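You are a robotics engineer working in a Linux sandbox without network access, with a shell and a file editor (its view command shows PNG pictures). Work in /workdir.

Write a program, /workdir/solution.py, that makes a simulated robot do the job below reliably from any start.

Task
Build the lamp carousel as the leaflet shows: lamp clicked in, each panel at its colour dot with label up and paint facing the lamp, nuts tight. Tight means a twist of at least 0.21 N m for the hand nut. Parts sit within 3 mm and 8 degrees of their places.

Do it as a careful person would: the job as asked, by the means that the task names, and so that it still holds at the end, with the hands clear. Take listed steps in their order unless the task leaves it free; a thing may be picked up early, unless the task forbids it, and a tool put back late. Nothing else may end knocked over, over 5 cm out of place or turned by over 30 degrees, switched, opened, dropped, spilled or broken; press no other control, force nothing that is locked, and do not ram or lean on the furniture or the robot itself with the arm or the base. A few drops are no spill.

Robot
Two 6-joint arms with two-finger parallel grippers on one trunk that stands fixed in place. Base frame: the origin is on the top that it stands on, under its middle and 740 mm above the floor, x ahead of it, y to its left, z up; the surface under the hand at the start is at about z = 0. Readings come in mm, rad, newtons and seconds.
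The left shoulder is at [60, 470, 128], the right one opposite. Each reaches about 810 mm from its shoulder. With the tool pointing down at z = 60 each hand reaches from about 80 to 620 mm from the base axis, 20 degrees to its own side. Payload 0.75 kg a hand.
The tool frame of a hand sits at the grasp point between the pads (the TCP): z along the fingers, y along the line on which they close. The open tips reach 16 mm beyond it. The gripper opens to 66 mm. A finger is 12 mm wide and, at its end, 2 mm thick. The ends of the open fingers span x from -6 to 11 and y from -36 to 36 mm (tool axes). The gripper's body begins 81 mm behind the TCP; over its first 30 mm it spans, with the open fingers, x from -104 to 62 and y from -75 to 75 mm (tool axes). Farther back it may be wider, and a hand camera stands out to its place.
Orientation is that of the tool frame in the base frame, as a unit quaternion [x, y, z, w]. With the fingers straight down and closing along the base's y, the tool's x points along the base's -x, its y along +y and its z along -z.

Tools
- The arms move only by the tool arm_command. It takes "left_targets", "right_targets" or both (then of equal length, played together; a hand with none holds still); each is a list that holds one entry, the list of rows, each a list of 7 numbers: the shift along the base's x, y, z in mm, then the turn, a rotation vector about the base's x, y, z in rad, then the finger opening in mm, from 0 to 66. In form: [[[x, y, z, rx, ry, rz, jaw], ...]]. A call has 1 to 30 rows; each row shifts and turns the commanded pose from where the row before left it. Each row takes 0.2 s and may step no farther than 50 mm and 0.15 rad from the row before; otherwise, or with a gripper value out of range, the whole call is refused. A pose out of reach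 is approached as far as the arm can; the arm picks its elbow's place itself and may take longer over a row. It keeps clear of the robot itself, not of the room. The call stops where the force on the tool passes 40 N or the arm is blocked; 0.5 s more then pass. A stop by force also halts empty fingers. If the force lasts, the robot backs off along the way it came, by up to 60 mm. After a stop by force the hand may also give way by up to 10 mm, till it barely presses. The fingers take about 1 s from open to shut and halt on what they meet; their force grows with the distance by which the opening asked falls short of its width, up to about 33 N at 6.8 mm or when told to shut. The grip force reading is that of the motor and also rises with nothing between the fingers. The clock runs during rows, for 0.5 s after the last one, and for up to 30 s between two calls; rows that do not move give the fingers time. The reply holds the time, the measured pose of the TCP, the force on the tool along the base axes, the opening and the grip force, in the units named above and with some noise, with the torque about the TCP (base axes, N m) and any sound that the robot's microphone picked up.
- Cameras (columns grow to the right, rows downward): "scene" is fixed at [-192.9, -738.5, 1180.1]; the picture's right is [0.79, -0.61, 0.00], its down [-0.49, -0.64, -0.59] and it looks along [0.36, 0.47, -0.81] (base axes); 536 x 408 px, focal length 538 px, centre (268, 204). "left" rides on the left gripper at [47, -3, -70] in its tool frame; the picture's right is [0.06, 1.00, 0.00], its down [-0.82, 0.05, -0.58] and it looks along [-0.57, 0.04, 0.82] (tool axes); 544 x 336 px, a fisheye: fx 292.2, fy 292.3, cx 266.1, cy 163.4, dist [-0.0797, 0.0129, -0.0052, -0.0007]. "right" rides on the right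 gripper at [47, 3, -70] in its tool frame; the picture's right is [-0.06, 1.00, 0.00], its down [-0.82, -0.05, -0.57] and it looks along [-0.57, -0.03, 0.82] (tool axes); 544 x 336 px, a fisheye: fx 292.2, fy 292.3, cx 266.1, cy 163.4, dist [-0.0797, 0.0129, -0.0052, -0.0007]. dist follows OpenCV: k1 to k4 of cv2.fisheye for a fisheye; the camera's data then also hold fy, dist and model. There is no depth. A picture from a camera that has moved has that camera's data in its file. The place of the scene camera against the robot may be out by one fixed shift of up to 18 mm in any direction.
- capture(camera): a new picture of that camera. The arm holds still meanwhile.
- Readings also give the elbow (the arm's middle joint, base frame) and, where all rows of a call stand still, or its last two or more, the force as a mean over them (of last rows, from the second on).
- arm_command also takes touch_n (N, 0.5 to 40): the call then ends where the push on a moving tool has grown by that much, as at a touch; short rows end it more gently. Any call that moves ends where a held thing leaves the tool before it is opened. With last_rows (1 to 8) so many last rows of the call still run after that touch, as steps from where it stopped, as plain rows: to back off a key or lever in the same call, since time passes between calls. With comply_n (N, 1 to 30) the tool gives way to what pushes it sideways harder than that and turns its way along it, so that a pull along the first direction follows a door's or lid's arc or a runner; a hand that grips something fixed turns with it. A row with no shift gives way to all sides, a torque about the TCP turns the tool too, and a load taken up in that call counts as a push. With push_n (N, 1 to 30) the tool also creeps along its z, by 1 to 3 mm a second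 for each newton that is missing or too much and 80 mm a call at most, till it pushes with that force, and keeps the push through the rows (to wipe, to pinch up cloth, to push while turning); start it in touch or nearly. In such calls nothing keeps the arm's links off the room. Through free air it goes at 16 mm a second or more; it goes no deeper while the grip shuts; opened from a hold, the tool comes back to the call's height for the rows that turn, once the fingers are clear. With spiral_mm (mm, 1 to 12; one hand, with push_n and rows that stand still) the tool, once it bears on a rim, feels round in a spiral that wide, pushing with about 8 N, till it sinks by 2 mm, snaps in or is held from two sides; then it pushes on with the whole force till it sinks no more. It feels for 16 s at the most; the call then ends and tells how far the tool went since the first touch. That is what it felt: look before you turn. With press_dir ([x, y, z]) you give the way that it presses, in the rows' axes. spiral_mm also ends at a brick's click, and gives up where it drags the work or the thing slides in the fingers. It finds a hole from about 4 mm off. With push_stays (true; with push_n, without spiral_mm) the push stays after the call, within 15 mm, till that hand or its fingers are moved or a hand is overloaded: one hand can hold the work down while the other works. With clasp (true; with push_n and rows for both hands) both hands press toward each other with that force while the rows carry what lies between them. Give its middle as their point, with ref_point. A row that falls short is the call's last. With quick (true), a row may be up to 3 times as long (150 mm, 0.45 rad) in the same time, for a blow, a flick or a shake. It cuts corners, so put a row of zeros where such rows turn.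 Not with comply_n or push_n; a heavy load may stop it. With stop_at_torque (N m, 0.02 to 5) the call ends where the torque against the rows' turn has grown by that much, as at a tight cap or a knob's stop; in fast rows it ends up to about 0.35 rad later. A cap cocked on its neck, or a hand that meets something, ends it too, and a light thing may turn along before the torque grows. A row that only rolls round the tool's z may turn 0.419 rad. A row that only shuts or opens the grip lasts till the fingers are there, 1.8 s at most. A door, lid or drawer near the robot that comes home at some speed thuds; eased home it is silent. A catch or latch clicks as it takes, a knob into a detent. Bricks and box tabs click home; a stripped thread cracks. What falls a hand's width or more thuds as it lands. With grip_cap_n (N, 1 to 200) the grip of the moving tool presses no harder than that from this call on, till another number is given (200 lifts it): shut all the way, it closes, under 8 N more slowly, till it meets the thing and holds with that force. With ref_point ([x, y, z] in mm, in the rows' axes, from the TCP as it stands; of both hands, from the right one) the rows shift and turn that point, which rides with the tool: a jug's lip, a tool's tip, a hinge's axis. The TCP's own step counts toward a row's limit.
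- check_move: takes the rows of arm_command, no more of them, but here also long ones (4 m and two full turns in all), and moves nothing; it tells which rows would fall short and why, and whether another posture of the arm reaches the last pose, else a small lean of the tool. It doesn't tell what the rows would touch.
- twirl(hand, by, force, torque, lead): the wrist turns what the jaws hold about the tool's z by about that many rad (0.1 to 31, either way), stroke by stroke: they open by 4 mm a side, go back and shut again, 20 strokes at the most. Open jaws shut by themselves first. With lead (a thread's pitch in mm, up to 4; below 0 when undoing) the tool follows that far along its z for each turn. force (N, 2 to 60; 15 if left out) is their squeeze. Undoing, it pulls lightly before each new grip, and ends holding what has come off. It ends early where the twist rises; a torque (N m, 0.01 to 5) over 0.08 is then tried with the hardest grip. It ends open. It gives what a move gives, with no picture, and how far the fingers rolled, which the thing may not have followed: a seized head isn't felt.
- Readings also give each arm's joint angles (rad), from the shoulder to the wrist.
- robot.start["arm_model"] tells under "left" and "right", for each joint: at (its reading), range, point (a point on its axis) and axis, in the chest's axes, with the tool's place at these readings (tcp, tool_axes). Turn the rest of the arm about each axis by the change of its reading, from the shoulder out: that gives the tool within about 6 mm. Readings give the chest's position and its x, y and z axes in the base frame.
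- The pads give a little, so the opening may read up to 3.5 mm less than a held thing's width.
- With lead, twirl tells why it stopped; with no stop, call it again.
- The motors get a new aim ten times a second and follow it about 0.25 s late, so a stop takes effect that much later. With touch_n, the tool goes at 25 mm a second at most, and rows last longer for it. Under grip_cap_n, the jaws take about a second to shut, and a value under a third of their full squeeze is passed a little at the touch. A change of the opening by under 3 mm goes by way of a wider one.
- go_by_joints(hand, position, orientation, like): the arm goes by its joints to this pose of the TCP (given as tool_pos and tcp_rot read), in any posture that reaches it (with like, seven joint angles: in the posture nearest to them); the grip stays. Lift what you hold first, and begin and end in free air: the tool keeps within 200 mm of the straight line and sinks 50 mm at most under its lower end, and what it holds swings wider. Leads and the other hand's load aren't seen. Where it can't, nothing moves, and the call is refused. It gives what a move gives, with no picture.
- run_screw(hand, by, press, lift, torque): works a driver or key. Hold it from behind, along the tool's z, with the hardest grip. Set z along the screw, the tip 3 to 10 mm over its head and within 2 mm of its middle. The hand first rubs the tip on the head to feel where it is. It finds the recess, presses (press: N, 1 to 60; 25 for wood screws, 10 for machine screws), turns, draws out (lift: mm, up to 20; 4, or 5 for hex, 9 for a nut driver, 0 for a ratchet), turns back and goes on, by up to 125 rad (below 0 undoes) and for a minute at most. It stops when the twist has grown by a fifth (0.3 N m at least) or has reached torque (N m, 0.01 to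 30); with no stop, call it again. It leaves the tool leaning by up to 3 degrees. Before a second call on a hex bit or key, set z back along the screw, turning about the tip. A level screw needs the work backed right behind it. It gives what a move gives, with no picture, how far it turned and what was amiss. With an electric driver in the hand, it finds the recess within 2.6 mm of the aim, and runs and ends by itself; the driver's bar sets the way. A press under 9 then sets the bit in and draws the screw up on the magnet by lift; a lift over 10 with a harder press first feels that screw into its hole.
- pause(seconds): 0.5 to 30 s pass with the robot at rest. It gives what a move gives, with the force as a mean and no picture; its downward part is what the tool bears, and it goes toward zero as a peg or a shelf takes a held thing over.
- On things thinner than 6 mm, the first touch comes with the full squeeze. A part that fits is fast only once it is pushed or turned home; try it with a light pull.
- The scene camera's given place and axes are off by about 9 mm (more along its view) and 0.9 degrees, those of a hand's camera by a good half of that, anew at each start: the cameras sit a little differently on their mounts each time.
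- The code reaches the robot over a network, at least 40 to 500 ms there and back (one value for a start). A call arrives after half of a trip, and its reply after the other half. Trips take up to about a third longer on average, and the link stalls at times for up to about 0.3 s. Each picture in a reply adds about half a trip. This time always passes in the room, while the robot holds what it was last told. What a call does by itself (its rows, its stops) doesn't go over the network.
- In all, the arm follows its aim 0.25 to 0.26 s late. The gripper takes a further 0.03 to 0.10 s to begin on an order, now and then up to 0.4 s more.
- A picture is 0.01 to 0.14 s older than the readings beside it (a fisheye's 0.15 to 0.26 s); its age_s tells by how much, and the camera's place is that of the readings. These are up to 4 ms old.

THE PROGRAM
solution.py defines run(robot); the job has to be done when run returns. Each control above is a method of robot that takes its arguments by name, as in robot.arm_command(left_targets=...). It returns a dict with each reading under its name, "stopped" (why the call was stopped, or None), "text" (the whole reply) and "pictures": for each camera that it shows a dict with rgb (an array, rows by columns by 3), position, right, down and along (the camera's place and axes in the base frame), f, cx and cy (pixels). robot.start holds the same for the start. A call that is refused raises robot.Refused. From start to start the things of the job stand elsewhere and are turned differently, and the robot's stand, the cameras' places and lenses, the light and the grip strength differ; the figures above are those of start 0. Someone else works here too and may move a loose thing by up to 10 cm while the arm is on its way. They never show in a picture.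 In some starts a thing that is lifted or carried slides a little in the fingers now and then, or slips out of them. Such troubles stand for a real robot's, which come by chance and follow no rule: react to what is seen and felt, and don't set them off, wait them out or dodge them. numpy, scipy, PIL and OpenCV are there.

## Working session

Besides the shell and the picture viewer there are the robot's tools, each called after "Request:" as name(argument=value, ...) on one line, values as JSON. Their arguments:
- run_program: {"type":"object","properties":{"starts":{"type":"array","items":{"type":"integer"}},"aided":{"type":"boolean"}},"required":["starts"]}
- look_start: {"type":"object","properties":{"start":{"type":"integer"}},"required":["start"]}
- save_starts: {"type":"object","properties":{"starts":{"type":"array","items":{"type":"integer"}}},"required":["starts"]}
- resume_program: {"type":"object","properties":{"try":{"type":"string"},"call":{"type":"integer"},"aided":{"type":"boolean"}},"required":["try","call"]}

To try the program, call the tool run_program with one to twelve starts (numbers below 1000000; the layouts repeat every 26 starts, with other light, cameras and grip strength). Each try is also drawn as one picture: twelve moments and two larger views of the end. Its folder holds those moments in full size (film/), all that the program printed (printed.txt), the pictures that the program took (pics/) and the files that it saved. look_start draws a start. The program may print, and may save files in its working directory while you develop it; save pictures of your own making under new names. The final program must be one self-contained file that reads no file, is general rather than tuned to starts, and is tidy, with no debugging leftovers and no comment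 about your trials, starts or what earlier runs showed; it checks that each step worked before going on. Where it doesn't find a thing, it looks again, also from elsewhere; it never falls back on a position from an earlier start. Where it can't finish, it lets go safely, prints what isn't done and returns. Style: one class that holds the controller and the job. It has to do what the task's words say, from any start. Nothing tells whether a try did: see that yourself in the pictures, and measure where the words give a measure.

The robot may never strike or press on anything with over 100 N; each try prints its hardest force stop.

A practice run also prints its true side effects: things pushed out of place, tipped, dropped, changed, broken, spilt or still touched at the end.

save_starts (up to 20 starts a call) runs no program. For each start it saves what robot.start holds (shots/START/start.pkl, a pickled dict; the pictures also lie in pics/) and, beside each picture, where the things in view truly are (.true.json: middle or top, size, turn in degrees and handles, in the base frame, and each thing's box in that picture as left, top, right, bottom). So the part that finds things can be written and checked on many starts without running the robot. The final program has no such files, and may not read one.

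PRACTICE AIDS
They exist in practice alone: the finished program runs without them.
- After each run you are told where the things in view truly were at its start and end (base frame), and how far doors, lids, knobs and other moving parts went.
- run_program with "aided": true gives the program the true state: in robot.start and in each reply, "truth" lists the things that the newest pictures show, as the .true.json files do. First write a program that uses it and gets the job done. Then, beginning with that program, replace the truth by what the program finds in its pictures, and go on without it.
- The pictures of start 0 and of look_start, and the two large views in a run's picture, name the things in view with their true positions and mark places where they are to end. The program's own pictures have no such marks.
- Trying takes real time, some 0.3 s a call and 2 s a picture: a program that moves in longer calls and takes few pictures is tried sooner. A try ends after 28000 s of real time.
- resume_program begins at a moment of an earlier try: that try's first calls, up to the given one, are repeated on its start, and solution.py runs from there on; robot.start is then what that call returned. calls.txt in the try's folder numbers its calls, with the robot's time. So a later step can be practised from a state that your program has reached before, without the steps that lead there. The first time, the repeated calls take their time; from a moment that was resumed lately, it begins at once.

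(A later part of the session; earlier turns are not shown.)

```bash
cd /workdir; cat src/c_parts.py src/d_core.py
```

```text
# ---------------------------------------------------------------- the parts
# A part's frame lies at the middle of its underside. The base's x points to the yellow dot, a panel's x out of its back.

PLATE, HUB_TOP, SOCKET_TOP, HOLDER_TOP, ROD_TOP, ROD_CIRCLE = 16.0, 24.0, 30.0, 32.0, 153.0, 93.0
SLOTS = {colour: spin(2, k * 60 * DEG) @ shift(78, 0, PLATE) for k, colour in enumerate(HUES)}
RODS = [spin(2, angle * DEG) @ shift(ROD_CIRCLE, 0, 0) for angle in (30, 150, 270)]
DOT = np.array([18., 0, 0])
ALL_TURNS = spin(2, np.arange(24) * 15 * DEG)
SHEET = spin(1, 30 * DEG)
HOLDER = box((-5.45, 5.45), (-28.9, 28.9), (0, HOLDER_TOP - PLATE))
RACK_SLOTS = [shift(x, y, 8) for x, y in product((-38, 38), (62, 0, -62))]
RACK_PEGS = [shift(0, y, 6) for y in (78, 26, -26, -78)]
SOLIDS = {
    "base": [drum(107, 0, PLATE), drum(20, PLATE, HUB_TOP), drum(11.75, PLATE, SOCKET_TOP),
             *copies(SLOTS.values(), HOLDER), *copies(RODS, drum(4, PLATE, ROD_TOP))],
    "leaflet": [box((0, 190), (-212, 212), (0, 3)), *placed(SHEET, [box((-6, 12), (-216, 216), (0, 305))])],
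    "panel rack": [box((-57, 57), (-91, 91), (0, 8)), *copies(RACK_SLOTS, HOLDER)],
    "lamp rack": [box((-25, 25), (-102, 102), (0, 6)), *placed(RACK_PEGS[0], [drum(9, 0, 14)]), *copies(RACK_PEGS[1:], drum(4, 0, 30))],
    "ring stand": [box((-104, 104), (-8, 8), (0, 14)), box((-8, 8), (-104, 104), (0, 14))],
    "lamp": [drum(3, 0, 126), drum(7, 14, 110)],
    "narrow tube": [drum(15, 0, 114)],
    "wide tube": [drum(23.5, 0, 114)],
    "lid": [drum(20, 0, 7), drum(25, 7, 17)],
    "panel": [box((-1.5, 1.5), (-25, 25), (0, 120))],
    "spacer": [drum(7, 0, 122)],
    "ring": copies(spin(2, np.arange(12) * 30 * DEG), box((66, 102), (-20, 20), (0, 6))),
    "nut": [drum(7.3, 0, 5), drum(13, 5, 16)],
}


def base_edges(eye):
    out = [rim(107, PLATE, "not mat", 72), rim(11.75, SOCKET_TOP, "light", 24), rim(-4.1, SOCKET_TOP - 1, "light", 12),
           end_arc(eye, 19.9, HUB_TOP, 1, "dark", 30)]
    for slot in SLOTS.values():
        local = apply(inverse(slot), eye)
        holder = box_outline(local, HOLDER, "dark", 5)
        edges = [holder[holder[:, 2] > 4], rim(8.25, 0, "vivid", 16, DOT[:2])]
        for side in (-1, 1):
            if -side * local[0] > -0.3 * local[2] and abs(local[0]) < 0.9 * local[2]:
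                edges.append(line((side * 2.6, -22, 13.9), (side * 2.6, 22, 13.9), side * X, "dark", 8))
        out.append(moved(slot, np.vstack(edges)))
    return np.vstack(out)


def panel_rack_edges(eye):
    return box_outline(eye, SOLIDS["panel rack"][0], "dark", 5)


def lamp_rack_edges(eye):
    return box_outline(eye, SOLIDS["lamp rack"][0], "dark", 5)


def lamp_edges(eye):
    return np.vstack([flanks(eye, 2.9, 111, 124, "warm", 6), end_arc(eye, 2.3, 125.7, 1, "warm", 10),
                      flanks(eye, 3.8, 2, 13, "warm", 8), end_arc(eye, 2.8, 0, -1, "warm", 12),
                      flanks(eye, 5.6, 28, 92, ("not mat", "light"), 20),
                      drum_outline(eye, 6.8, 93.5, 109.3, EITHER, 14, 5), drum_outline(eye, 6.8, 14.7, 26.5, EITHER, 14, 5)])


def narrow_tube_edges(eye):
    return drum_outline(eye, 14.7, 0, 114, "glassy", 40, 26)


def wide_tube_edges(eye):
    return drum_outline(eye, 23.5, 0, 114, "warm", 48, 26)


def lid_edges(eye):
    return np.vstack([drum_outline(eye, 24.8, 7.3, 16.8, ("light", "dull"), 60, 3), end_arc(eye, 4.4, 16, -1, "dark", 16)])


def panel_edges(eye):
    edges = box_outline(eye, SOLIDS["panel"][0], EITHER, 4, creases=True)
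    if eye[0] > -0.2 * length(eye - 60 * Z):
        return edges
    corners, paint = np.array([(-1.5, -25, 0), (-1.5, 25, 0), (-1.5, 25, 100), (-1.5, -25, 100)]), ("vivid", "dark")
    return np.vstack([edges[edges[:, 2] > 102], *(line(corners[k - 1], corners[k], way, paint, count) for k, way, count in
                                                  zip(range(4), (-Y, -Z, Y, Z), (24, 12, 24, 12)))])


def spacer_edges(eye):
    return drum_outline(eye, 7, 0, 122, "blue", 24, 28)


def ring_edges(eye):
    inner = rim(-66, 6, "red", 60)
    inner[facing(inner, eye), 2] = 0
    return np.vstack([drum_outline(eye, 104, 0, 6, "red", 90, 0), inner, *(rim(-5, 5, "red", 14, rod[:2, 3]) for rod in RODS)])


def nut_edges(eye):
    """The outline of the star-shaped knob, and of its collar when seen from the side."""
    star, out = spin(2, np.arange(16) * np.pi / 8)[:, :3, 0] * np.tile((14, 11.8), 8)[:, None], []
    for start, end in zip(star, np.roll(star, -1, 0)):
        up = -1 if (eye @ unit(start + end) > 13) == (eye[2] > 16) else 1
        level = (10.5 + 5.5 * up) * Z
        out.append(line(start + level, end + level, unit(np.cross(end - start, Z)) + 0.3 * up * Z, "dark", 3, 0.2))
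    bearings, elevation = wrapped(heading(star - eye) - heading(-eye)), np.arctan2(eye[2] - 10, length(eye[:2]))
    if elevation < 75 * DEG:
        out += [line(tip + 5 * Z, tip + 16 * Z, unit(tip), "dark", 6, 0.15) for tip in star[[bearings.argmin(), bearings.argmax()]]]
    if elevation < 35 * DEG:
        out += [flanks(eye, 7.3, 0, 4, "dark", 3), end_arc(eye, 7.3, 0, -1, "dark", 20)]
    return np.vstack(out)


def finger_edges(opening):
    out = []
    for side in (-1, 1):
        back, front, far, side_low, side_high = np.array(
            [(-2, -0.08, 16), (7.8, -0.04, 16), (-20.6, 5.1, -35), (7.8, 1.9, 16), (18.9, 26.3, -40)]) * (1, side, 1) + side * opening / 2 * Y
        out += [line(back, far, -X, "dark", 24), line(back, front, Z, "dark", 8, 0.2), line(side_low, side_high, (1, 0.3 * side, 0.3), "dark", 20)]
    return np.vstack(out)


EDGES = {"base": base_edges, "panel rack": panel_rack_edges, "lamp rack": lamp_rack_edges, "lamp": lamp_edges,
         "narrow tube": narrow_tube_edges, "wide tube": wide_tube_edges, "lid": lid_edges, "panel": panel_edges,
         "spacer": spacer_edges, "ring": ring_edges, "nut": nut_edges}


def circles(radii, heights, count=12):
    return np.vstack([rim(radius, height, "light", count)[:, :3] for radius, height in product(radii, heights)])


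def lattice(xs, ys, zs):
    return np.array(list(product(xs, ys, zs)), float)


def fringe(x, y, z):
    """Points round a rectangle."""
    return np.vstack([lattice((-x, x), np.linspace(-y, y, 14), [z]), lattice(np.linspace(-x, x, int(14 * x / y)), (-y, y), [z])])


# By what a thing is first found: groups of points that show a tint, and the turns that have to be tried.
MARKS = {
    "base": ([("white", circles((35, 55, 100), [PLATE])), ("mat", circles([118], [0], 36)),
              ("black", np.vstack([apply(slot, lattice([0], (-22, -8, 8, 22), [12])) for slot in SLOTS.values()]))], (0, 60, 4)),
    "leaflet": ([("white", apply(SHEET, np.vstack([lattice([0], np.linspace(-200, 200, 15), [12]), lattice([0], (-202, 202), range(30, 160, 20))]))),
                 ("mat", np.vstack([lattice([-10], np.linspace(-200, 200, 15), [0]), lattice(range(0, 70, 10), (-222, 222), [0])]))], (-40, 40, 2)),
    "panel rack": ([("black", fringe(51, 85, 8)), ("mat", fringe(67, 101, 0))], (0, 180, 3)),
    "lamp rack": ([("black", fringe(19, 96, 6)), ("mat", fringe(35, 112, 0)), ("blue", lattice([0], (-78, -26, 26), (40, 70, 100))),
                   ("black", lattice((-18, 18), (66, 80, 94), [6])), ("mat", lattice((-15, 0, 15), (-114, -130), [0]))], (0, 360, 3)),
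    "ring": ([("red", circles((72, 98), [6], 18)), ("mat", circles([116], [0], 24))], (0, 1, 1)),
    "ring stand": ([(tint, np.vstack(apply(ALL_TURNS[::6], lattice((35, 45, 55), (-aside, aside), [12])))) for tint, aside in (("black", 5), ("mat", 16))], (0, 90, 3)),
    "narrow tube": ([("glassy", circles([9], (12, 40, 72, 104), 6)), ("mat", circles([24], [0]))], (0, 1, 1)),
    "wide tube": ([("amber", circles([16], (12, 40, 72, 104), 6)), ("mat", circles([33], [0]))], (0, 1, 1)),
    "lid": ([("white", circles((12, 20), [16])), ("mat", circles([36], [0]))], (0, 1, 1)),
    "nut": ([("black", circles([8], [12], 8)), ("mat", circles([23], [4]))], (0, 1, 1)),
}
ROBOT_SOLIDS = [drum(55, 0, 60), drum(38, 0, 120), *placed(shift(0, 0, 100) @ spin(1, -18 * DEG), [drum(30, 0, 700)]),
                *(solid for place in SHOULDER.values() for solid in placed(shift(*place[:2], 0), [drum(112, 0, 22), drum(76, 0, 190)]))]


# ---------------------------------------------------------------- how the parts are held

PINCH, HOVER, STEEP = np.array([2.0, 0, 10.0]), 45, -0.4
SHIFTED = spread(5, 5, 0.02, 1e-4, 1e-4, 0.05)
LEANS = np.array([0, 8, 16, 24, 32, 40, 50, -10, -20, -30, -40]) * DEG


def grips(places, yaws=(0,), leans=LEANS):
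    """Tool poses in a part's frame that pinch it at one of these places."""
    return np.array([place @ pointing(yaw, lean) @ pose(place=-PINCH) for place, yaw, lean in product(places, yaws, leans)])


def holding(width, gap, force, options, turns=ALL_TURNS):
    """How wide a part is in the fingers, the gap on each side before they shut, and the turns that leave it alike."""
    return Record(width=width, opening=min(66, width + 2 * gap), force=force, grips=options, turns=turns)


ACROSS = (90 * DEG, -90 * DEG)
HOLDS = {
    "lamp": holding(14, 10, 200, grips([shift(0, 0, 101)])),
    "narrow tube": holding(30, 10, 20, grips([shift(0, 0, 100)])),
    "wide tube": holding(47, 10, 20, grips([shift(0, 0, 100)])),
    "lid": holding(50, 8, 20, grips([shift(0, 0, 12)])),
    "panel": holding(3, 10, 200, grips([shift(0, y, 108) for y in (0, -10, 10)], ACROSS), ALL_TURNS[:1]),
    "spacer": holding(14, 6, 200, grips([shift(0, 0, 112)])),
    "ring": holding(38, 10, 200, grips(ALL_TURNS @ shift(85, 0, 2), ACROSS, LEANS[[0, 2, 4, 8]]), ALL_TURNS[::8]),
    "nut": holding(26, 9, 200, grips([shift(-1, 0, 11)], leans=np.array([0, 4, 8, 12, 16, 24, 32]) * DEG)),
}
# A nut runs down its rod by this many rad. The wrist's axis meets the pads at SPINDLE, and the hand sweeps SWEEP round it.
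THREAD_START, LEAD, RUN_DOWN, TIGHT = 151.6, 1.25 / (2 * np.pi), 38.0, 0.21
SPINDLE, SWEEP = np.array([1.0, 0, 10.0]), [drum(75, -84, -43), drum(124, -160, -79), drum(42, -245, -105)]


# Where a part that has caught on its opening is tried next.
FEELERS = np.array([(0, 0), (0, 0), (0, 0), (0.8, 0), (-0.8, 0), (0, 0), (0, 1), (0, -1), (0, 0), (1.5, 1), (-1.5, -1), (1.5, -1), (-1.5, 1)])


def seat_on(parent, local, *gates, lean=np.inf):
    """A place for a part: the heights at which it has to pass an opening on its way down, and how far the tool may lean."""
    return Record(parent=parent, local=local, gates=gates, lean=lean)


# ---------------------------------------------------------------- the table

CELL = 4.0
TABLE = (250, -70), (370, 560)
ROOM_WALLS = [box((640, 1000), (-900, 900), (0, 200))]
UNSEEN_WALLS = ROOM_WALLS + [box((-150, 640), (-640, 430), (0, 156)), box((470, 640), (-340, 220), (0, 275))]
# Where a hand looks over the table from, round after round: x, y to its own side, turn towards the middle and lean.
OVERLOOKS = (((230, 430, 90, -10), (120, 300, 20, -5), (300, 180, 70, 0), (330, 260, 150, -10)),
             ((400, 400, 40, -5), (60, 230, 80, 0), (180, 130, 10, -5), (260, 420, -40, -10)),
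             ((330, 330, 0, -15), (40, 260, 0, 10), (380, 260, 110, -15), (200, 250, 120, -10)))

STANDS_ALONE = ("narrow tube", "wide tube", "lid", "nut")
STEPS = ["lamp", "narrow tube", "wide tube", "lid", "blue panel", "yellow panel", "red panel", "orange panel", "green panel",
         "purple panel", *["spacer"] * 3, "ring", *["nut"] * 3]


class Builder:
    """Keeps track of the arms and the parts, moves the arms, and does the job."""

    def __init__(self, robot):
        self.robot, self.rng = robot, np.random.default_rng(0)
        self.cov, self.things, self.arms = np.zeros((0, 0)), [], {}
        self.walls, self.base, self.stand, self.move, self.reply = UNSEEN_WALLS, None, None, None, robot.start
        self.clicked, self.idling, self.misfits, self.to_do = False, [], [], list(STEPS)
        for side in SHOULDER:
            tool = self.tool_reading(robot.start, side)
            joints = solve_joints(side, tool)[0]
            arm = self.arms[side] = Record(
                kind="hand", name=side, index=self.new_states(ARM_SIGMA), errors=np.zeros(24), joints=joints, command=tool,
                in_step=False, lag=np.zeros(6), opening=robot.start[side + "_width"], jaw=66.0, held=None, mat=MAT,
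                mount=inverse(tool) @ self.camera_reading(robot.start["pictures"][side]))
            arm.camera = Record(kind="camera", parent=arm, local=arm.mount, index=self.new_states(MOUNT_SIGMA))
        self.left, self.right = self.arms.values()

    # ------------------------------------------------------------ what is believed

    def new_states(self, sigma):
        count = len(self.cov)
        self.cov = np.pad(self.cov, (0, len(sigma)))
        self.cov[count:, count:] = np.diag(np.square(sigma))
        return slice(count, len(self.cov))

    def add(self, kind, local, sigma, parent=None, name=None):
        thing = Record(kind=kind, name=name or kind, parent=parent, local=local, index=self.new_states(sigma))
        self.things.append(thing)
        return thing

    def assume(self, thing, parent, local, sigma):
        """Forgets what was known of a thing's pose and gives it a new one."""
        thing.parent, thing.local = parent, local
        self.cov[thing.index] = self.cov[:, thing.index] = 0
        self.loosen(thing, spread(*sigma))

    def loosen(self, thing, doubt):
        self.cov[thing.index, thing.index] += doubt

    def attach(self, thing, parent):
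        """Lets a thing ride with another one from now on."""
        frame, slopes = self.frame(thing), self.relative_slopes(thing, parent)
        thing.parent, thing.local = parent, inverse(self.frame(parent)) @ frame
        self.cov[thing.index] = slopes @ self.cov
        self.cov[:, thing.index] = self.cov @ slopes.T

    def frame(self, thing):
        if thing is None:
            return np.eye(4)
        if thing.kind == "hand":
            return chain(thing.name, thing.joints, thing.errors)[-1]
        return self.frame(thing.parent) @ thing.local

    def relative(self, thing, other):
        return inverse(self.frame(other)) @ self.frame(thing)

    def slopes(self, thing):
        """How each error in the filter twists a thing, in the robot's base frame."""
        if thing is None:
            return np.zeros((6, len(self.cov)))
        if thing.kind == "hand":
            frames, out = chain(thing.name, thing.joints, thing.errors), self.slopes(None)
            out[:, thing.index] = np.hstack([adjoint(frames[0]), joint_twists(frames), adjoint(frames[2])[:, :3],
                                             adjoint(frames[3])[:, :3], adjoint(frames[7])])
            return out
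        out = self.slopes(thing.parent)
        out[:, thing.index] += adjoint(self.frame(thing))
        return out

    def relative_slopes(self, thing, other):
        return adjoint(inverse(self.frame(thing))) @ (self.slopes(thing) - self.slopes(other))

    def doubt(self, thing, other):
< truncated lines 287-352 >
... 14.1, -12), (17.5, 23.3, -33)])
            outline = project(shot.lens, apply(back, (corners + opening / 2 * Y) * (1, side, 1)))
            border = shot.lens["cx"] + side * 400
            cv2.fillPoly(mask, [np.round(np.vstack([outline, (border, outline[-1, 1] - 28), (border, 500)])).astype(np.int32)], 1)
        return cv2.dilate(mask, np.ones((9, 9), np.uint8)) > 0

    def visible_edges(self, thing, camera, others):
        """The edges of a thing that a camera at this pose would have in its line of sight."""
        frame = self.frame(thing)
        eye = apply(inverse(frame), camera[:3, 3])
        edges = EDGES[thing.kind](eye)
        own = hidden(eye, edges[:, :3], SOLIDS[thing.kind], -2.2)
        return edges[~(own | hidden(camera[:3, 3], apply(frame, edges[:, :3]), others, 0.8))]

    def match(self, shot, thing, slack=0):
        """The best match of a thing's edges in a picture, or None if too little of it is in view."""
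        camera = shot.arm.camera
        frame, prior = self.relative(thing, camera), self.doubt(thing, camera) + slack
        if thing.kind == "hand":
            edges = finger_edges(thing.opening)
        else:
            edges = self.visible_edges(thing, self.frame(camera), self.solids((thing, shot.arm), cameras=True))
        edges = edges[in_view(shot, project(shot.lens, apply(frame, edges[:, :3])))]
        if len(edges) < 12:
            return None
        tries = [fine_match(shot, edges, frame, prior, twist, (3, 2, 2)) for twist in rough_matches(shot, edges, frame, prior, self.rng)]
        best = max(tries, key=lambda found: found.score)
        best.edges = edges
        return best

    def see(self, shot, thing, least=0.5, slack=None):
        """Corrects the filter by a thing in a picture, allowing for the slack if it fits much better so.

        Tells whether it was found, or None if too little of it is in view.
        """
        found = self.match(shot, thing)
        if found is None:
            return None
        if slack is not None and (found.share < 0.7 or found.surprise > 14):
            wider = self.match(shot, thing, slack)
            if wider.share > least + 0.05 and wider.surprise < 16 and wider.score > found.score + 7:
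                self.loosen(thing, slack)
                found = wider
        if found.share < least or found.surprise > 30:
            return False if len(found.edges) > 25 else None
        self.correct(thing, shot.arm.camera, found.twist, found.news)
        return True

    # ------------------------------------------------------------ moving

    @staticmethod
    def tool_reading(reply, side):
        return pose(Rotation.from_quat(reply[side + "_tcp_rot"]).as_matrix(), reply[side + "_tool_pos"])

    def read(self, reply):
        self.reply = reply
        self.clicked |= any(sound in str(reply.get("heard")) for sound in ("snap", "click"))
        for arm in self.arms.values():
            arm.opening = reply[arm.name + "_width"]
            self.set_joints(arm, solve_joints(arm.name, self.tool_reading(reply, arm.name))[0])

    def set_joints(self, arm, joints):
        """The farther an arm has moved, the less is known of its remaining error."""
        travel, arm.joints = length((joints - arm.joints) * (1.5, 1.5, 1, 1, 1, 0.4)), joints
        if travel > 0.004:
            keep, drift = np.exp(-0.02 - travel / 0.6), slice(arm.index.start + DRIFT.start, arm.index.stop)
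            arm.errors[DRIFT] *= keep
            self.cov[drift] *= keep
            self.cov[:, drift] *= keep
            self.cov[drift, drift] += np.diag(ARM_SIGMA[DRIFT] ** 2) * (1 - keep ** 2)

    def send(self, arm, commands, free=True, **options):
        """Commands a hand through these poses. In free air the outcome teaches how the joints lag."""
        rows = []
        for command in commands:
            last = rows[-1] if rows else arm.command
            twist = to_twist(inverse(last) @ within_reach(arm.name, command))
            count = 1 + int(max(length(twist[:3]) / 48, length(twist[3:]) / 0.145))
            rows += [last @ from_twist(twist * (k + 1) / count) for k in range(count)]
        for first in range(0, len(rows), 30):
            path, steps = [arm.command], []
            for row in rows[first:first + 30]:
                # The robot adds up rounded steps, so the same is done here.
                way = (row - path[-1])[:3, 3].round(1)
                turn = Rotation.from_matrix(row[:3, :3] @ path[-1][:3, :3].T).as_rotvec(degrees=True).round(2) * DEG
                path.append(pose(Rotation.from_rotvec(turn).as_matrix() @ path[-1][:3, :3], path[-1][:3, 3] + way))
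                steps.append([*way.tolist(), *turn.tolist(), arm.jaw])
            before, arm.command = arm.joints, path[-1]
            self.read(self.robot.arm_command(**{arm.name + "_targets": [steps]}, **options))
            if self.reply["stopped"] or any("out of reach" in key for key in self.reply):
                self.lose_commands()
                raise RuntimeError(f"the {arm.name} arm stopped: {self.reply['stopped'] or 'out of reach'}")
            self.learn_lag(arm, before, solve_joints(arm.name, np.array(path))[0], np.array(steps)[:, 3:6].any(), free)

    def learn_lag(self, arm, joints, aims, turned, free):
        """Each joint trails its aim by its sag and its friction; what that doesn't explain is kept for the next short move."""
        sag, friction = trailing(arm.name, aims)
        arm.lag = arm.lag * (0 if turned else 0.83)
        for rest, width in zip(aims[1:] - sag[1:] - arm.lag, friction[1:]):
            joints = np.clip(joints, rest - width, rest + width)
        arm.lag += 0.6 * free * (joints - arm.joints)

    def lose_commands(self):
        """After a stop the robot's commands are the poses that it measured then, which are only roughly known."""
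        for arm in self.arms.values():
            arm.command, arm.in_step = chain(arm.name, arm.joints + 0.5 * trailing(arm.name, arm.joints)[0])[-1], False

    def regain_command(self, arm):
        """Gives the robot its command as a whole pose, so that it is known again. The hand has to be in free air."""
        try:
            self.read(self.robot.go_by_joints(hand=arm.name, position=arm.command[:3, 3].tolist(),
                                              orientation=Rotation.from_matrix(arm.command[:3, :3]).as_quat().tolist()))
        except self.robot.Refused:
            return
        arm.in_step = not self.reply["stopped"]

    def slide(self, arm, way, point=(0, 0, 0), pace=12.0, free=True):
        """Shifts a point of the tool frame along a straight line."""
        count = max(2, int(np.ceil(length(way) / pace)))
        self.trace(arm, np.outer(np.arange(1, count + 1) / count, way), point, free)

    def trace(self, arm, offsets, point, free):
        """Leads a point of the tool frame through these offsets, without turning, making up for the joints' friction."""
        command, joints, commands = arm.command, arm.joints, []
        for target in apply(self.frame(arm), point) + offsets:
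            frames = chain(arm.name, joints, arm.errors)
            place, twists = apply(frames[-1], point), joint_twists(frames)
            effect = twists[:3] + np.cross(twists[3:].T, place).T
            step, (sag, friction) = target - place, trailing(arm.name, joints)
            for _ in range(2):
                command = pose(place=step) @ command
                aims = solve_joints(arm.name, pose(place=np.vstack([np.zeros(3), 0.01 * np.eye(3)])) @ command)[0]
                rest, slope = aims[0] - sag - 0.83 * arm.lag - joints, (aims[1:] - aims[0]).T / 0.01
                step = np.zeros(3)
                for _ in range(60):
                    lead = rest + slope @ step
                    change = lead - np.clip(lead, -friction, friction)
                    miss = target - place - effect @ change
                    if miss @ miss < 0.1 ** 2:
                        break
                    step = np.clip(step + 0.7 * miss, -20, 20)
            command, joints = pose(place=step) @ command, joints + change
            commands.append(command)
        self.send(arm, commands + [command], free)

    def push(self, arm, way, pace=3.0):
        """Shifts only the command, so that the arm presses with about a newton for each mm that it can't follow."""
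        count = max(1, int(np.ceil(length(way) / pace)))
        self.send(arm, [pose(place=way * (k + 1) / count) @ arm.command for k in range(count)], free=False)

    def settle(self, arm, goal, point=(0, 0, 0), within=0.5, tries=5):
        """Brings a point of the tool frame to a place. The height counts less."""
        for _ in range(tries):
            miss = goal - apply(self.frame(arm), point)
            if length(miss * (1, 1, 0.3)) < within:
                break
            self.slide(arm, miss, point)

    def set_jaw(self, arm, jaw, force=200):
        arm.jaw = float(np.clip(jaw, 0, 66))
        self.send(arm, [arm.command], free=False, grip_cap_n=force)

    def joints_for(self, arm, tools):
        """The joint readings at which the hand truly has these poses, and how far from its limits the arm is then."""
        guess = tools
        for _ in range(3):
            joints = solve_joints(arm.name, guess)[0]
            guess = tools @ inverse(chain(arm.name, joints, arm.errors)[-1]) @ chain(arm.name, joints)[-1]
        joints, stretch = solve_joints(arm.name, guess)
        return joints, np.minimum(stretch - 4, 100 * np.minimum(joints - JOINT_LOW, JOINT_HIGH - joints).min(-1))

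    def room(self, arm, joints, solids, opening=None, load=None):
        """The least gap between a hand, with its forearm and the balls that it carries, and the solids."""
        opening = max(arm.jaw, arm.opening * bool(arm.held)) if opening is None else opening
        own = np.vstack([finger_balls(opening), balls(hand_solids(opening))] + ([] if load is None else [load]))
        frames = chain(arm.name, joints, arm.errors)
        centres = np.concatenate([apply(frames[7], own[:, :3]), apply(frames[3], np.outer((150, 200, 250, 300), Z))], -2)
        return clearance(centres, np.r_[own[:, 3], [45] * 4], solids)

    def travel(self, arm, tool, optional=False):
        """Takes a hand to a pose through free air, around whatever is in the way. Tells whether there was a way."""
        if not arm.in_step and self.room(arm, arm.joints, self.solids((arm, arm.held))) > 15:
            self.regain_command(arm)
        goal, margin = self.joints_for(arm, tool)
        path = self.route(arm, arm.joints, goal) if margin > -3 else None
        if path is None:
            if optional:
                return False
            raise RuntimeError(f"the {arm.name} arm has no free way")
        steps = []
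        for a, b in zip(path, path[1:]):
            fine = np.linspace(a, b, 60)
            tools = chain(arm.name, fine)[-1]
            turns = Rotation.from_matrix(tools[1:, :3, :3] @ np.swapaxes(tools[:-1, :3, :3], 1, 2)).magnitude()
            effort = np.r_[0, np.cumsum(np.maximum(length(np.diff(tools[:, :3, 3], axis=0)) / 30, turns / 0.1))] + np.arange(60) * 1e-6
            count = int(effort[-1]) + 3
            done = np.cumsum(np.minimum(1, (np.minimum(np.arange(count), np.arange(count)[::-1]) + 1) / 2.5))
            leg = np.interp(done / done[-1] * effort[-1], effort, np.linspace(0, 1, 60))[:, None] * (b - a) + a
            sag, friction = trailing(arm.name, leg)
            steps.append(leg + sag + friction * np.clip((b - a) / 0.004, -1, 1))
        self.send(arm, chain(arm.name, np.vstack(steps + [steps[-1][-1:]]))[-1])
        return True

    def route(self, arm, start, goal):
        """A chain of free straight legs in joint space, found by growing a tree of legs from each end."""
        solids = self.solids((arm, arm.held))
        load = balls(placed(arm.held.local, SOLIDS[arm.held.kind])) if arm.held else None
        ends, weights = np.array([start, goal]), np.array([550, 500, 400, 250, 250, 90])
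        end_tools, end_room = chain(arm.name, ends, arm.errors)[-1], self.room(arm, ends, solids, load=load)

        def free_share(a, b):
            """How much of a leg keeps the margin, which is narrower near the ends."""
            shares = np.linspace(0, 1, int(length((a - b) * weights) / 9) + 3)[1:]
            for part in np.array_split(shares, 1 + len(shares) // 16):
                joints = a + part[:, None] * (b - a)
                tools = chain(arm.name, joints, arm.errors)[-1]
                away = length((tools[:, None, :3, 3] - end_tools[:, :3, 3]) * (1, 1, 0.15))
                need = np.minimum(margin, (end_room - 1.5 + margin / 130 * away).min(1))
                clear = (self.room(arm, joints, solids, load=load) > need) & (tools[:, 2, 2] < -0.3)
                if not clear.all():
                    return max(part[clear.argmin()] - 2 * shares[0], 0)
            return 1

        def grow(tree, target):
            path = min(tree, key=lambda each: length((each[-1] - target) * weights))
            share = free_share(path[-1], target)
            if share > 0:
                path = path + [path[-1] + share * (target - path[-1])]
                tree.append(path)
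            return path, share

        def shortened(path):
            for k in range(len(path) - 2, 0, -1):
                if free_share(path[k - 1], path[k + 1]) == 1:
                    del path[k]
            return path

        for margin, count in ((22, 80), (12, 160), (6, 400)):
            if free_share(start, goal) == 1:
                return ends
            trees = [[start]], [[goal]]
            for k, target in enumerate(self.waypoints(arm, ends, count)):
                path = grow(trees[k % 2], target)[0]
                rest, share = grow(trees[1 - k % 2], path[-1])
                if share == 1:
                    path = shortened(shortened(path + rest[-2::-1]))
                    return path[::-1] if k % 2 else path
        return None

    def waypoints(self, arm, ends, count):
        """Postures to try on the way: above and behind each of the two ends in turn, then random ones."""
        lifts = [shift(0, 0, up) @ chain(arm.name, ends)[-1] @ shift(0, 0, -back) for up, back in ((30, 0), (70, 0), (120, 0), (0, 60), (170, 0))]
        share, size = np.clip(self.rng.uniform(-0.7, 1.7, (count, 1)), 0, 1), self.rng.uniform(0.2, 1, (count, 1))
        tools = chain(arm.name, ends[0] + share * (ends[1] - ends[0]))[-1]
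        inward = unit((SHOULDER[arm.name] - tools[:, :3, 3]) * (1, 1, 0))
        offsets = size * (self.rng.normal(size=(count, 3)) * 70 + 190 * Z + inward * self.rng.uniform(-40, 200, (count, 1)))
        joints = solve_joints(arm.name, np.vstack([*lifts, pose(place=offsets) @ tools]))[0]
        joints[-count:] += size * self.rng.normal(size=(count, 6)) * (0, 0, 0, 0.2, 0.25, 0.3)
        return np.clip(joints, np.maximum(JOINT_LOW, (-9, -9, 0.55, -9, -9, -9)), JOINT_HIGH)
```

```bash
cd /workdir; cat src/e_hands.py
```

```text
    # ------------------------------------------------------------ choosing grips and views

    def other(self, arm):
        return self.right if arm is self.left else self.left

    def merit(self, arm, tools, rise, opening, solids):
        """How comfortable each tool pose is, also when drawn back or raised; below zero it is of no use."""
        flat = tools.reshape(-1, 4, 4)
        joints, margin = self.joints_for(arm, np.array([flat, flat @ shift(0, 0, -HOVER), shift(0, 0, rise) @ flat]))
        margin, room = margin.min(0), np.zeros(len(flat))
        room[(margin > 0) & (flat[:, 2, 2] < STEEP)] = 12
        for postures in joints:
            good = np.flatnonzero(room > 1.5)
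            if len(good):
                room[good] = np.minimum(room[good], self.room(arm, postures[good], solids, opening))
        out = np.sqrt(np.clip(margin / 30, 0, 1)) * (abs(room) / 12) ** 0.7 * (1 - 0.03 * joints[0, :, 5] ** 2) * (1 - 0.1 * joints[0, :, 3] ** 2)
        for side, tool in self.misfits:
            out *= 1 - 0.8 * (side == arm.name) * np.exp(-(((flat - tool)[:, :3] * (2, 2, 2, 0.015)) ** 2).sum((1, 2)))
        return np.where(room > 1.5, out, -1).reshape(tools.shape[:-2])

    def station_merit(self, arm, thing, frame, rise, options):
        """The merit of each grip, for each turn of a part that sits at this pose."""
        hold = HOLDS[thing.kind]
        solids = self.solids((thing, self.left, self.right))
        return self.merit(arm, frame @ hold.turns[:, None] @ options, rise + 8, min(hold.opening, hold.width + 10), solids)

    def plan(self, thing, seat, stops=(), least=0.25):
        """The next move that brings a part to a seat, by way of one of the stops if need be: merit, arm, grip and seat."""
        hold = HOLDS[thing.kind]
        lean = np.arccos(np.clip(-hold.grips[:, 2, 2], -1, 1))
        upright = np.cos(lean) ** 2 * np.where(hold.grips[:, 2, 0] > 0.01, 0.9, 1)

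        def merits(place):
            return [self.station_merit(arm, thing, self.frame(place.parent) @ place.local, place.gates[0], hold.grips)
                    * np.exp(-(lean / place.lean) ** 2) for arm in self.arms.values()]

        def hop(start, end, place):
            moves = []
            for arm, here, there in zip(self.arms.values(), start, end):
                merit = np.maximum(here.max(0), 0) * np.maximum(there.max(0), 0) * upright
                best = merit.argmax()
                moves.append(Record(merit=merit[best], arm=arm, grip=hold.turns[here[:, best].argmax()] @ hold.grips[best], seat=place))
            return max(moves, key=lambda move: move.merit)

        start, end = merits(seat_on(None, self.frame(thing), thing.seat.gates[0] + 10)), merits(seat)
        moves = [hop(start, end, seat)]
        for stop in stops if moves[0].merit < least else ():
            middle = merits(stop)
            moves.append(hop(start, middle, stop))
            moves[-1].merit = 0.6 * min(moves[-1].merit, hop(middle, end, seat).merit)
        return max(moves, key=lambda move: move.merit)

    def expected_news(self, arm, thing, camera, solids):
        """What a picture from this camera pose would tell about a thing."""
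        edges, frame = self.visible_edges(thing, camera, solids), inverse(camera) @ self.frame(thing)
        edges = edges[in_view(arm.window, project(arm.window.lens, apply(frame, edges[:, :3])))]
        if len(edges) < 15:
            return np.zeros((6, 6))
        _, normals, slope = edge_geometry(arm.window, edges, frame)
        return edge_news(slope, normals, np.full(len(edges), 0.5), np.zeros(len(edges)))[0]

    def viewpoints(self, arm, point, solids, near=140, far=280):
        """Tool poses in free air from which the camera has a point in view, the nearest first."""
        yaw, lean, off, aside, distance = self.rng.uniform((-np.pi, -0.2, 0.25, -0.2, near), (np.pi, 1.1, 0.65, 0.2, far), (500, 5)).T
        target = arm.camera.local[:3, 3] + distance[:, None] * unit(np.c_[-np.sin(off), aside, np.cos(off)])
        tools = pose(place=point) @ pointing(yaw, lean) @ pose(place=-target)
        joints, margin = self.joints_for(arm, tools)
        good = np.flatnonzero((margin > 8) & (abs(joints[:, 5]) < 2.2) & (abs(joints[:, 3]) < 1.6))
        good = good[self.room(arm, joints[good], solids, 66) > 24] if len(good) else good
        return tools[good[np.argsort(distance[good])]]

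    def watch(self, arm, thing, anchor, room_for=()):
        """Takes a hand to where its camera tells most about the foot of a thing against another one."""
        frame, prior = self.frame(thing), self.doubt(thing, anchor) + np.diag(np.repeat([1, 0.01], 3) ** 2)
        tools = self.viewpoints(arm, frame[:3, 3], self.solids((arm,)) + list(room_for))
        tools = tools[np.unique((np.linspace(0, 1, 24, endpoint=False) ** 1.5 * len(tools)).astype(int))[:len(tools)]]
        hiding = [self.solids((arm, each), cameras=True) for each in (thing, anchor)]
        carry, costs = adjoint(self.relative(anchor, thing)), []
        for tool in tools:
            own, frames = (self.expected_news(arm, each, tool @ arm.camera.local, solids) for each, solids in zip((thing, anchor), hiding))
            vague = np.diag(np.repeat([3, 0.02], 3) ** -2.0)
            noise = np.linalg.inv(own + 1e-4 * vague) + carry @ np.linalg.inv(frames + vague) @ carry.T
            left = prior - prior @ np.linalg.solve(prior + noise, prior)
            costs.append(np.diag(left) @ (1, 1, 0.3, 900, 900, 900 * (len(HOLDS[thing.kind].turns) < 24)))
        return any(self.visit(arm, tool) for tool in tools[np.argsort(costs)[:4]])

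    def visit(self, arm, tool):
        """Takes a hand to a viewpoint and gets empty fingers out of the picture. Tells whether there was a way."""
        arrived = self.travel(arm, tool, optional=True)
        if arrived and arm.held is None and arm.jaw < 60:
            self.set_jaw(arm, 66)
        return arrived

    def park(self, arm):
        """Takes a hand back towards its own shoulder, high above the work."""
        side = np.sign(SHOULDER[arm.name][1])
        tool = shift(250, side * 370, 290) @ pointing(-side * 0.5, 0)
        if length(self.frame(arm)[:3, 3] - tool[:3, 3]) > 20:
            self.travel(arm, tool)

    # ------------------------------------------------------------ taking and putting

    def servo(self, arm, goal, point, look, near, turn_within):
        """Moves and looks until a hand is near the pose that goal() gives, best of all at one point of its tool frame."""
        for step in range(5):
            tool = goal()
            miss = length((apply(tool, point) - apply(self.frame(arm), point)) * (1, 1, 0.4))
            if miss > 20 or step < 3 and length(to_twist(inverse(self.frame(arm)) @ tool)[3:]) > turn_within:
                self.travel(arm, tool)
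            elif step and miss < near:
                return
            self.settle(arm, apply(tool, point), point, near / 2, 2)
            look()

    def locate(self, arm, thing):
        """Finds a thing in a new picture. It may have been shifted a little, or what it stands in may have."""
        shot = self.snap(arm)
        if thing.parent is None:
            found = self.see(shot, thing, 0.5, SHIFTED + (thing.kind == "nut") * spread(0, 0, 0, 0, 0, 0.25))
        else:
            under, found = self.see(shot, thing.parent, 0.45, SHIFTED), self.see(shot, thing, 0.45)
            if not under and found is False:
                self.loosen(thing.parent, SHIFTED)
                found = self.see(shot, thing, 0.6)
            found = found or under
        if not found:
            raise RuntimeError(f"the {thing.name} isn't where it was")

    def approach(self, arm, thing, grip):
        """Brings the open fingers round a thing."""
        arm.jaw = float(HOLDS[thing.kind].opening)
        self.servo(arm, lambda: self.frame(thing) @ grip @ shift(0, 0, -HOVER), PINCH, lambda: self.locate(arm, thing), 8, 1.5 * DEG)
        for back, within in ((22, 3), (7, 2), (0, 0.8)):
            self.settle(arm, apply(self.frame(thing) @ grip, PINCH - back * Z), PINCH, within, 4)

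    def shut_on(self, arm, thing, force):
        self.set_jaw(arm, 0, force)
        if not self.feels(arm, thing):
            raise RuntimeError(f"the fingers missed the {thing.name}")

    def take(self, arm, thing, grip):
        self.approach(arm, thing, grip)
        self.shut_on(arm, thing, HOLDS[thing.kind].force)
        self.grasped(arm, thing)
        self.settle(arm, apply(self.frame(arm), PINCH) + (thing.seat.gates[0] + 12) * Z, PINCH, 2, 2)
        self.check_load(arm, self.snap(arm))

    @staticmethod
    def feels(arm, thing):
        width = HOLDS[thing.kind].width
        return max(width - 5, 0.8) < arm.opening < width + 3

    def grasped(self, arm, thing):
        """The fingers have centred a part between them, and turned it to lie along their pads."""
        arm.held = thing
        self.attach(thing, arm)
        pinch, across = apply(inverse(thing.local), PINCH), thing.local[1, :3]
        middle = pinch * (0, thing.kind == "panel", 1) + 85 * unit(pinch * (1, 1, 0)) * (thing.kind == "ring")
        self.loosen(thing, self.play(arm, 0.6, 1.5, 0.012, 0.03) + (thing.kind == "nut") * spread(1, 1, 1, 0, 0, 0.1))
        axes = [Z] + [np.cross(Z, unit(middle * (1, 1, 0)) if thing.kind == "ring" else X)] * (thing.kind in ("panel", "ring"))
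        slopes = np.array([np.r_[across, np.cross(middle, across)]] + [np.r_[0, 0, 0, np.cross(axis, across)] for axis in axes])
        miss = np.array([apply(thing.local, middle)[1]] + [axis @ across for axis in axes])
        self.constrain(thing, arm, np.linalg.lstsq(slopes, -miss, rcond=None)[0], slopes, [0.25] + [0.003 if thing.kind == "panel" else 0.012] * len(axes))

    @staticmethod
    def play(arm, along, across, pitch, roll):
        """Doubt about a held part: shifts along and across the pads, and turns within them and against them."""
        about, loose = adjoint(inverse(arm.held.local) @ pose(place=PINCH)), 0.15 if arm.held.kind == "panel" else 1
        return about @ spread(along, loose * across, along, loose * roll, pitch, loose * roll) @ about.T

    def check_load(self, arm, shot):
        """Finds the part that a hand holds in a picture; it may have slid or swung."""
        if not self.feels(arm, arm.held):
            raise RuntimeError(f"the {arm.held.name} has slipped out")
        self.loosen(arm.held, self.play(arm, 0.15, 0.1, 0.002, 0.001))
        if self.see(shot, arm.held, 0.45, self.play(arm, 3, 0.7, 0.05, 0.01)) is False:
            self.see(shot, arm.held, 0.5, self.play(arm, 4, 0.7, 0.25, 0.01))

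    def look_over(self, arm, seat, lookers):
        """Finds a held part and what it is to go on in new pictures."""
        for looker in lookers:
            shot = self.snap(looker)
            if seat.parent is not None and self.see(shot, seat.parent, 0.45, SHIFTED) is False:
                raise RuntimeError(f"the {seat.parent.name} isn't where it was")
            if seat.parent is not None and arm.held.kind == "nut":
                self.see(shot, *self.named("ring"))
            self.check_load(arm, shot)

    def put(self, arm, seat):
        """Lets the part in a hand down into a seat while the other hand watches. Returns its pose there."""
        thing, helper = arm.held, self.other(arm)
        merit = self.station_merit(arm, thing, self.frame(seat.parent) @ seat.local, seat.gates[0], inverse(thing.local)[None])
        local = seat.local @ HOLDS[thing.kind].turns[merit.argmax()]

        def goal(height):
            return self.frame(seat.parent) @ shift(0, 0, height) @ local @ inverse(thing.local)

        def aim(gate, views):
            for view in range(views):
                if view == 0 or np.linalg.eigvalsh(self.doubt(thing, seat.parent)[:2, :2])[-1] > 0.5 ** 2:
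                    self.watch(helper, thing, seat.parent, placed(goal(0), SWEEP if thing.kind == "nut" else hand_solids(arm.opening)))
                    self.look_over(arm, seat, [helper])
            self.servo(arm, lambda: goal(gate + 5), thing.local[:3, 3], lambda: self.look_over(arm, seat, (arm, helper)), 2.5, DEG)

        self.travel(arm, goal(seat.gates[0] + 13))
        self.look_over(arm, seat, [arm])
        if seat.parent is None:
            self.lower(arm, local, seat, 12, 0)
            return local
        for gate, end in zip(seat.gates, [height + 8 for height in seat.gates[1:]] + [0]):
            for attempt, feeler in enumerate(FEELERS):
                aim(gate, 2 if attempt == 0 else int(attempt % 3 == 2))
                aimed = local @ shift(*feeler, 0)
                self.settle(arm, apply(self.frame(seat.parent) @ aimed, (gate + 3) * Z), thing.local[:3, 3], 0.45)
                passed = self.lower(arm, aimed, seat, gate, end)
                if self.bites(arm) if thing.kind == "nut" else passed and (end or self.is_down(arm, aimed, seat)):
                    break
                self.loosen(thing, self.play(arm, 0.7, 0.2, 0.01, 0.003))
                self.slide(arm, (gate + 6 - self.height_over(thing, seat)) * Z, thing.local[:3, 3], free=False)
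            else:
                raise RuntimeError(f"the {thing.name} doesn't go in")
        return local

    def height_over(self, thing, seat):
        return (inverse(seat.local) @ self.relative(thing, seat.parent))[2, 3]

    def lower(self, arm, local, seat, gate, end):
        """Lets a part down past a gate, in steps so short that it only leans where it catches. Tells whether it got down."""
        thing = arm.held
        for height in [level for level in (gate - 3, gate - 8, gate - 17, gate - 45, gate - 85) if level > end + 2] + [end]:
            lever = 0.7 * (gate - height) * Z
            point = apply(thing.local, lever)
            for _ in range(2):
                self.slide(arm, apply(self.frame(seat.parent) @ local, lever + height * Z) - apply(self.frame(arm), point), point, 6, False)
                self.note("lower", height, to_twist(inverse(local) @ self.relative(thing, seat.parent)) * np.repeat([1, 1 / DEG], 3), self.reply[arm.name + "_contact_force"])
                if self.height_over(thing, seat) < height + (5 if height == gate - 3 else 3):
                    break
            else:
                return False
        return True

    def is_down(self, arm, local, seat):
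        """Looks whether a part has truly gone down, and not just slid up in the fingers, and helps it on."""
        for _ in range(3):
            self.loosen(arm.held, self.play(arm, 0.7, 0.2, 0.005, 0.003))
            self.look_over(arm, seat, (arm, self.other(arm)))
            self.note("down?", to_twist(inverse(local) @ self.relative(arm.held, seat.parent)) * np.repeat([1, 1 / DEG], 3))
            if self.height_over(arm.held, seat) < 3:
                return True
            if not self.lower(arm, local, seat, 0, 0):
                break
        return False

    def release(self, arm, seat, local):
        thing = arm.held
        self.set_jaw(arm, min(HOLDS[thing.kind].opening, HOLDS[thing.kind].width + 10))
        arm.held, thing.seat = None, seat
        self.assume(thing, seat.parent, local, (0.6, 0.6, 0.6, 0.01, 0.02, 0.015) if seat.parent else (2, 2, 0.02, 1e-4, 1e-4, 0.2 if thing.kind == "nut" else 0.03))
        self.slide(arm, -35 * self.frame(arm)[:3, 2], PINCH)

    # ------------------------------------------------------------ screwing

    def roll(self, arm, angle, down=0.0, lead=0.0):
        """Turns a hand about its own axis while it goes down and its joints' aims change by lead. Returns the wrist's twist."""
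        start, shares = chain(arm.name, solve_joints(arm.name, arm.command)[0] + lead)[-1], np.linspace(0, 1, 2 + int(abs(angle) / 0.144))[1:]
        self.send(arm, start @ shift(0, 0, down * shares) @ spin(2, angle * shares), free=False)
        self.note("roll", round(angle, 2), "T", self.reply[arm.name + "_torque"], "F", self.reply[arm.name + "_contact_force"], "w", arm.opening, "lag6", round(solve_joints(arm.name, arm.command)[0][5] - arm.joints[5], 3), "nut in tool", [apply(self.relative(each, arm), 11 * Z).round(1) for each in self.named("nut") if length(self.relative(each, arm)[:3, 3]) < 50])
        return -arm.command[:3, 2] @ self.reply[arm.name + "_torque"]

    def wrist_range(self, arm, limit):
        """The angles between which a hand that stands over the carousel can roll freely."""
        angles, now = np.linspace(-limit - 0.2, limit + 0.2, 25), np.clip(arm.joints[5], -limit, limit)
        room = self.room(arm, arm.joints + np.outer(angles - arm.joints[5], np.eye(6)[5]), self.solids((arm, arm.held, *self.family(self.base))))
        ends = angles[(room < 8) | (abs(angles) > limit + 0.1)]
        return max(ends[ends < now], default=now - 0.2) + 0.2, min(ends[ends > now], default=now + 0.2) - 0.2

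    def bites(self, arm):
        """Gives a nut that rests on its rod a first turn, and tries with a light pull whether the thread holds it."""
        arm.held.turned = min(2.6, self.wrist_range(arm, 2.75)[1] - arm.joints[5])
        self.roll(arm, arm.held.turned, 2.5)
        pressing, height = arm.command, self.frame(arm)[2, 3]
        self.slide(arm, 5 * Z, PINCH, free=False)
        self.note("PULL", round(self.frame(arm)[2, 3] - height, 1), self.reply[arm.name + "_contact_force"])
        if self.frame(arm)[2, 3] < height + 0.7:
            self.send(arm, [pressing @ shift(0, 0, -2.5)], free=False)
            return True
        self.roll(arm, -arm.held.turned)
        return False

    def regrip(self, arm, nut, wrist, force):
        """Lets go of a nut on its rod, turns the wrist back to an angle and grips the nut again."""
        self.set_jaw(arm, 38)
        self.roll(arm, wrist - arm.joints[5], 0, nut.eased)
        nut.eased = 0
        self.loosen(nut, spread(0, 0, 0.2, 0, 0, 0.15))
        self.locate(arm, nut)
        for _ in range(2):
            miss = apply(self.frame(nut), (11 + 7 * length(self.frame(arm)[:2, 2])) * Z) - apply(self.frame(arm), SPINDLE)
            if length(miss * (1, 1, 0.8)) > 1.8:
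                self.slide(arm, miss, SPINDLE)
        self.shut_on(arm, nut, force)

    def turn_nut(self, arm, nut, angle):
        """Turns a nut with the big joints at ease, so that they give way to any side. Returns the twist."""
        lead = (solve_joints(arm.name, arm.command)[0] - arm.joints - trailing(arm.name, arm.joints)[0]) * (1, 1, 1, 0, 0, 0)
        twist = self.roll(arm, angle, LEAD * angle * (nut.turned < RUN_DOWN), -lead)
        nut.eased += lead
        nut.turned += angle
        nut.local = nut.local @ spin(2, -angle)
        nut.local[2, 3] = THREAD_START - LEAD * min(nut.turned, RUN_DOWN)
        return twist

    def screw_down(self, arm, nut):
        """Runs a nut down with a light grip, then turns it on in short steps with the hardest one until it is tight."""
        self.park(self.other(arm))
        if length(self.relative(nut, arm)[:3, 3]) > 40:
            turns, grip = HOLDS["nut"].turns, self.move.grip
            self.approach(arm, nut, turns[self.station_merit(arm, nut, self.frame(nut), 10, grip[None]).argmax()] @ grip)
        (low, high), nut.eased = self.wrist_range(arm, 2.15), 0
        if high - low < 1:
            raise RuntimeError("the hand has no room to turn the nut")
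        while nut.turned < RUN_DOWN - 0.5:
            angle = min(high - low, RUN_DOWN - 0.3 - nut.turned)
            self.regrip(arm, nut, np.clip(-angle / 2, low, high - angle), 20)
            self.idling.append(self.turn_nut(arm, nut, angle))
        friction = np.median(self.idling)
        for _ in range(6):
            self.regrip(arm, nut, np.clip(-1.2, low, high - 1), 200)
            twists = [0]
            while arm.joints[5] < high and max(twists) < 1.6 * TIGHT and sum(np.array(twists) > 0.6 * TIGHT) < 6:
                twists.append(self.turn_nut(arm, nut, 0.25 if len(twists) < 5 or max(twists) > 0.3 * TIGHT else 0.5) - friction)
            self.note("TWISTS", np.round(twists, 2), "friction", round(friction, 3), "grip", self.reply[arm.name + "_gripper_force"])
            if np.mean(np.sort(twists)[-2:]) > 1.1 * TIGHT:
                break
        self.set_jaw(arm, 38)
        self.slide(arm, -35 * self.frame(arm)[:3, 2], PINCH)
        if max(twists) < TIGHT:
            raise RuntimeError("the nut doesn't get tight")
        self.loosen(nut, spread(0, 0, 0.2, 0, 0, 0.2))
        self.locate(arm, nut)
        self.real(nut)
```

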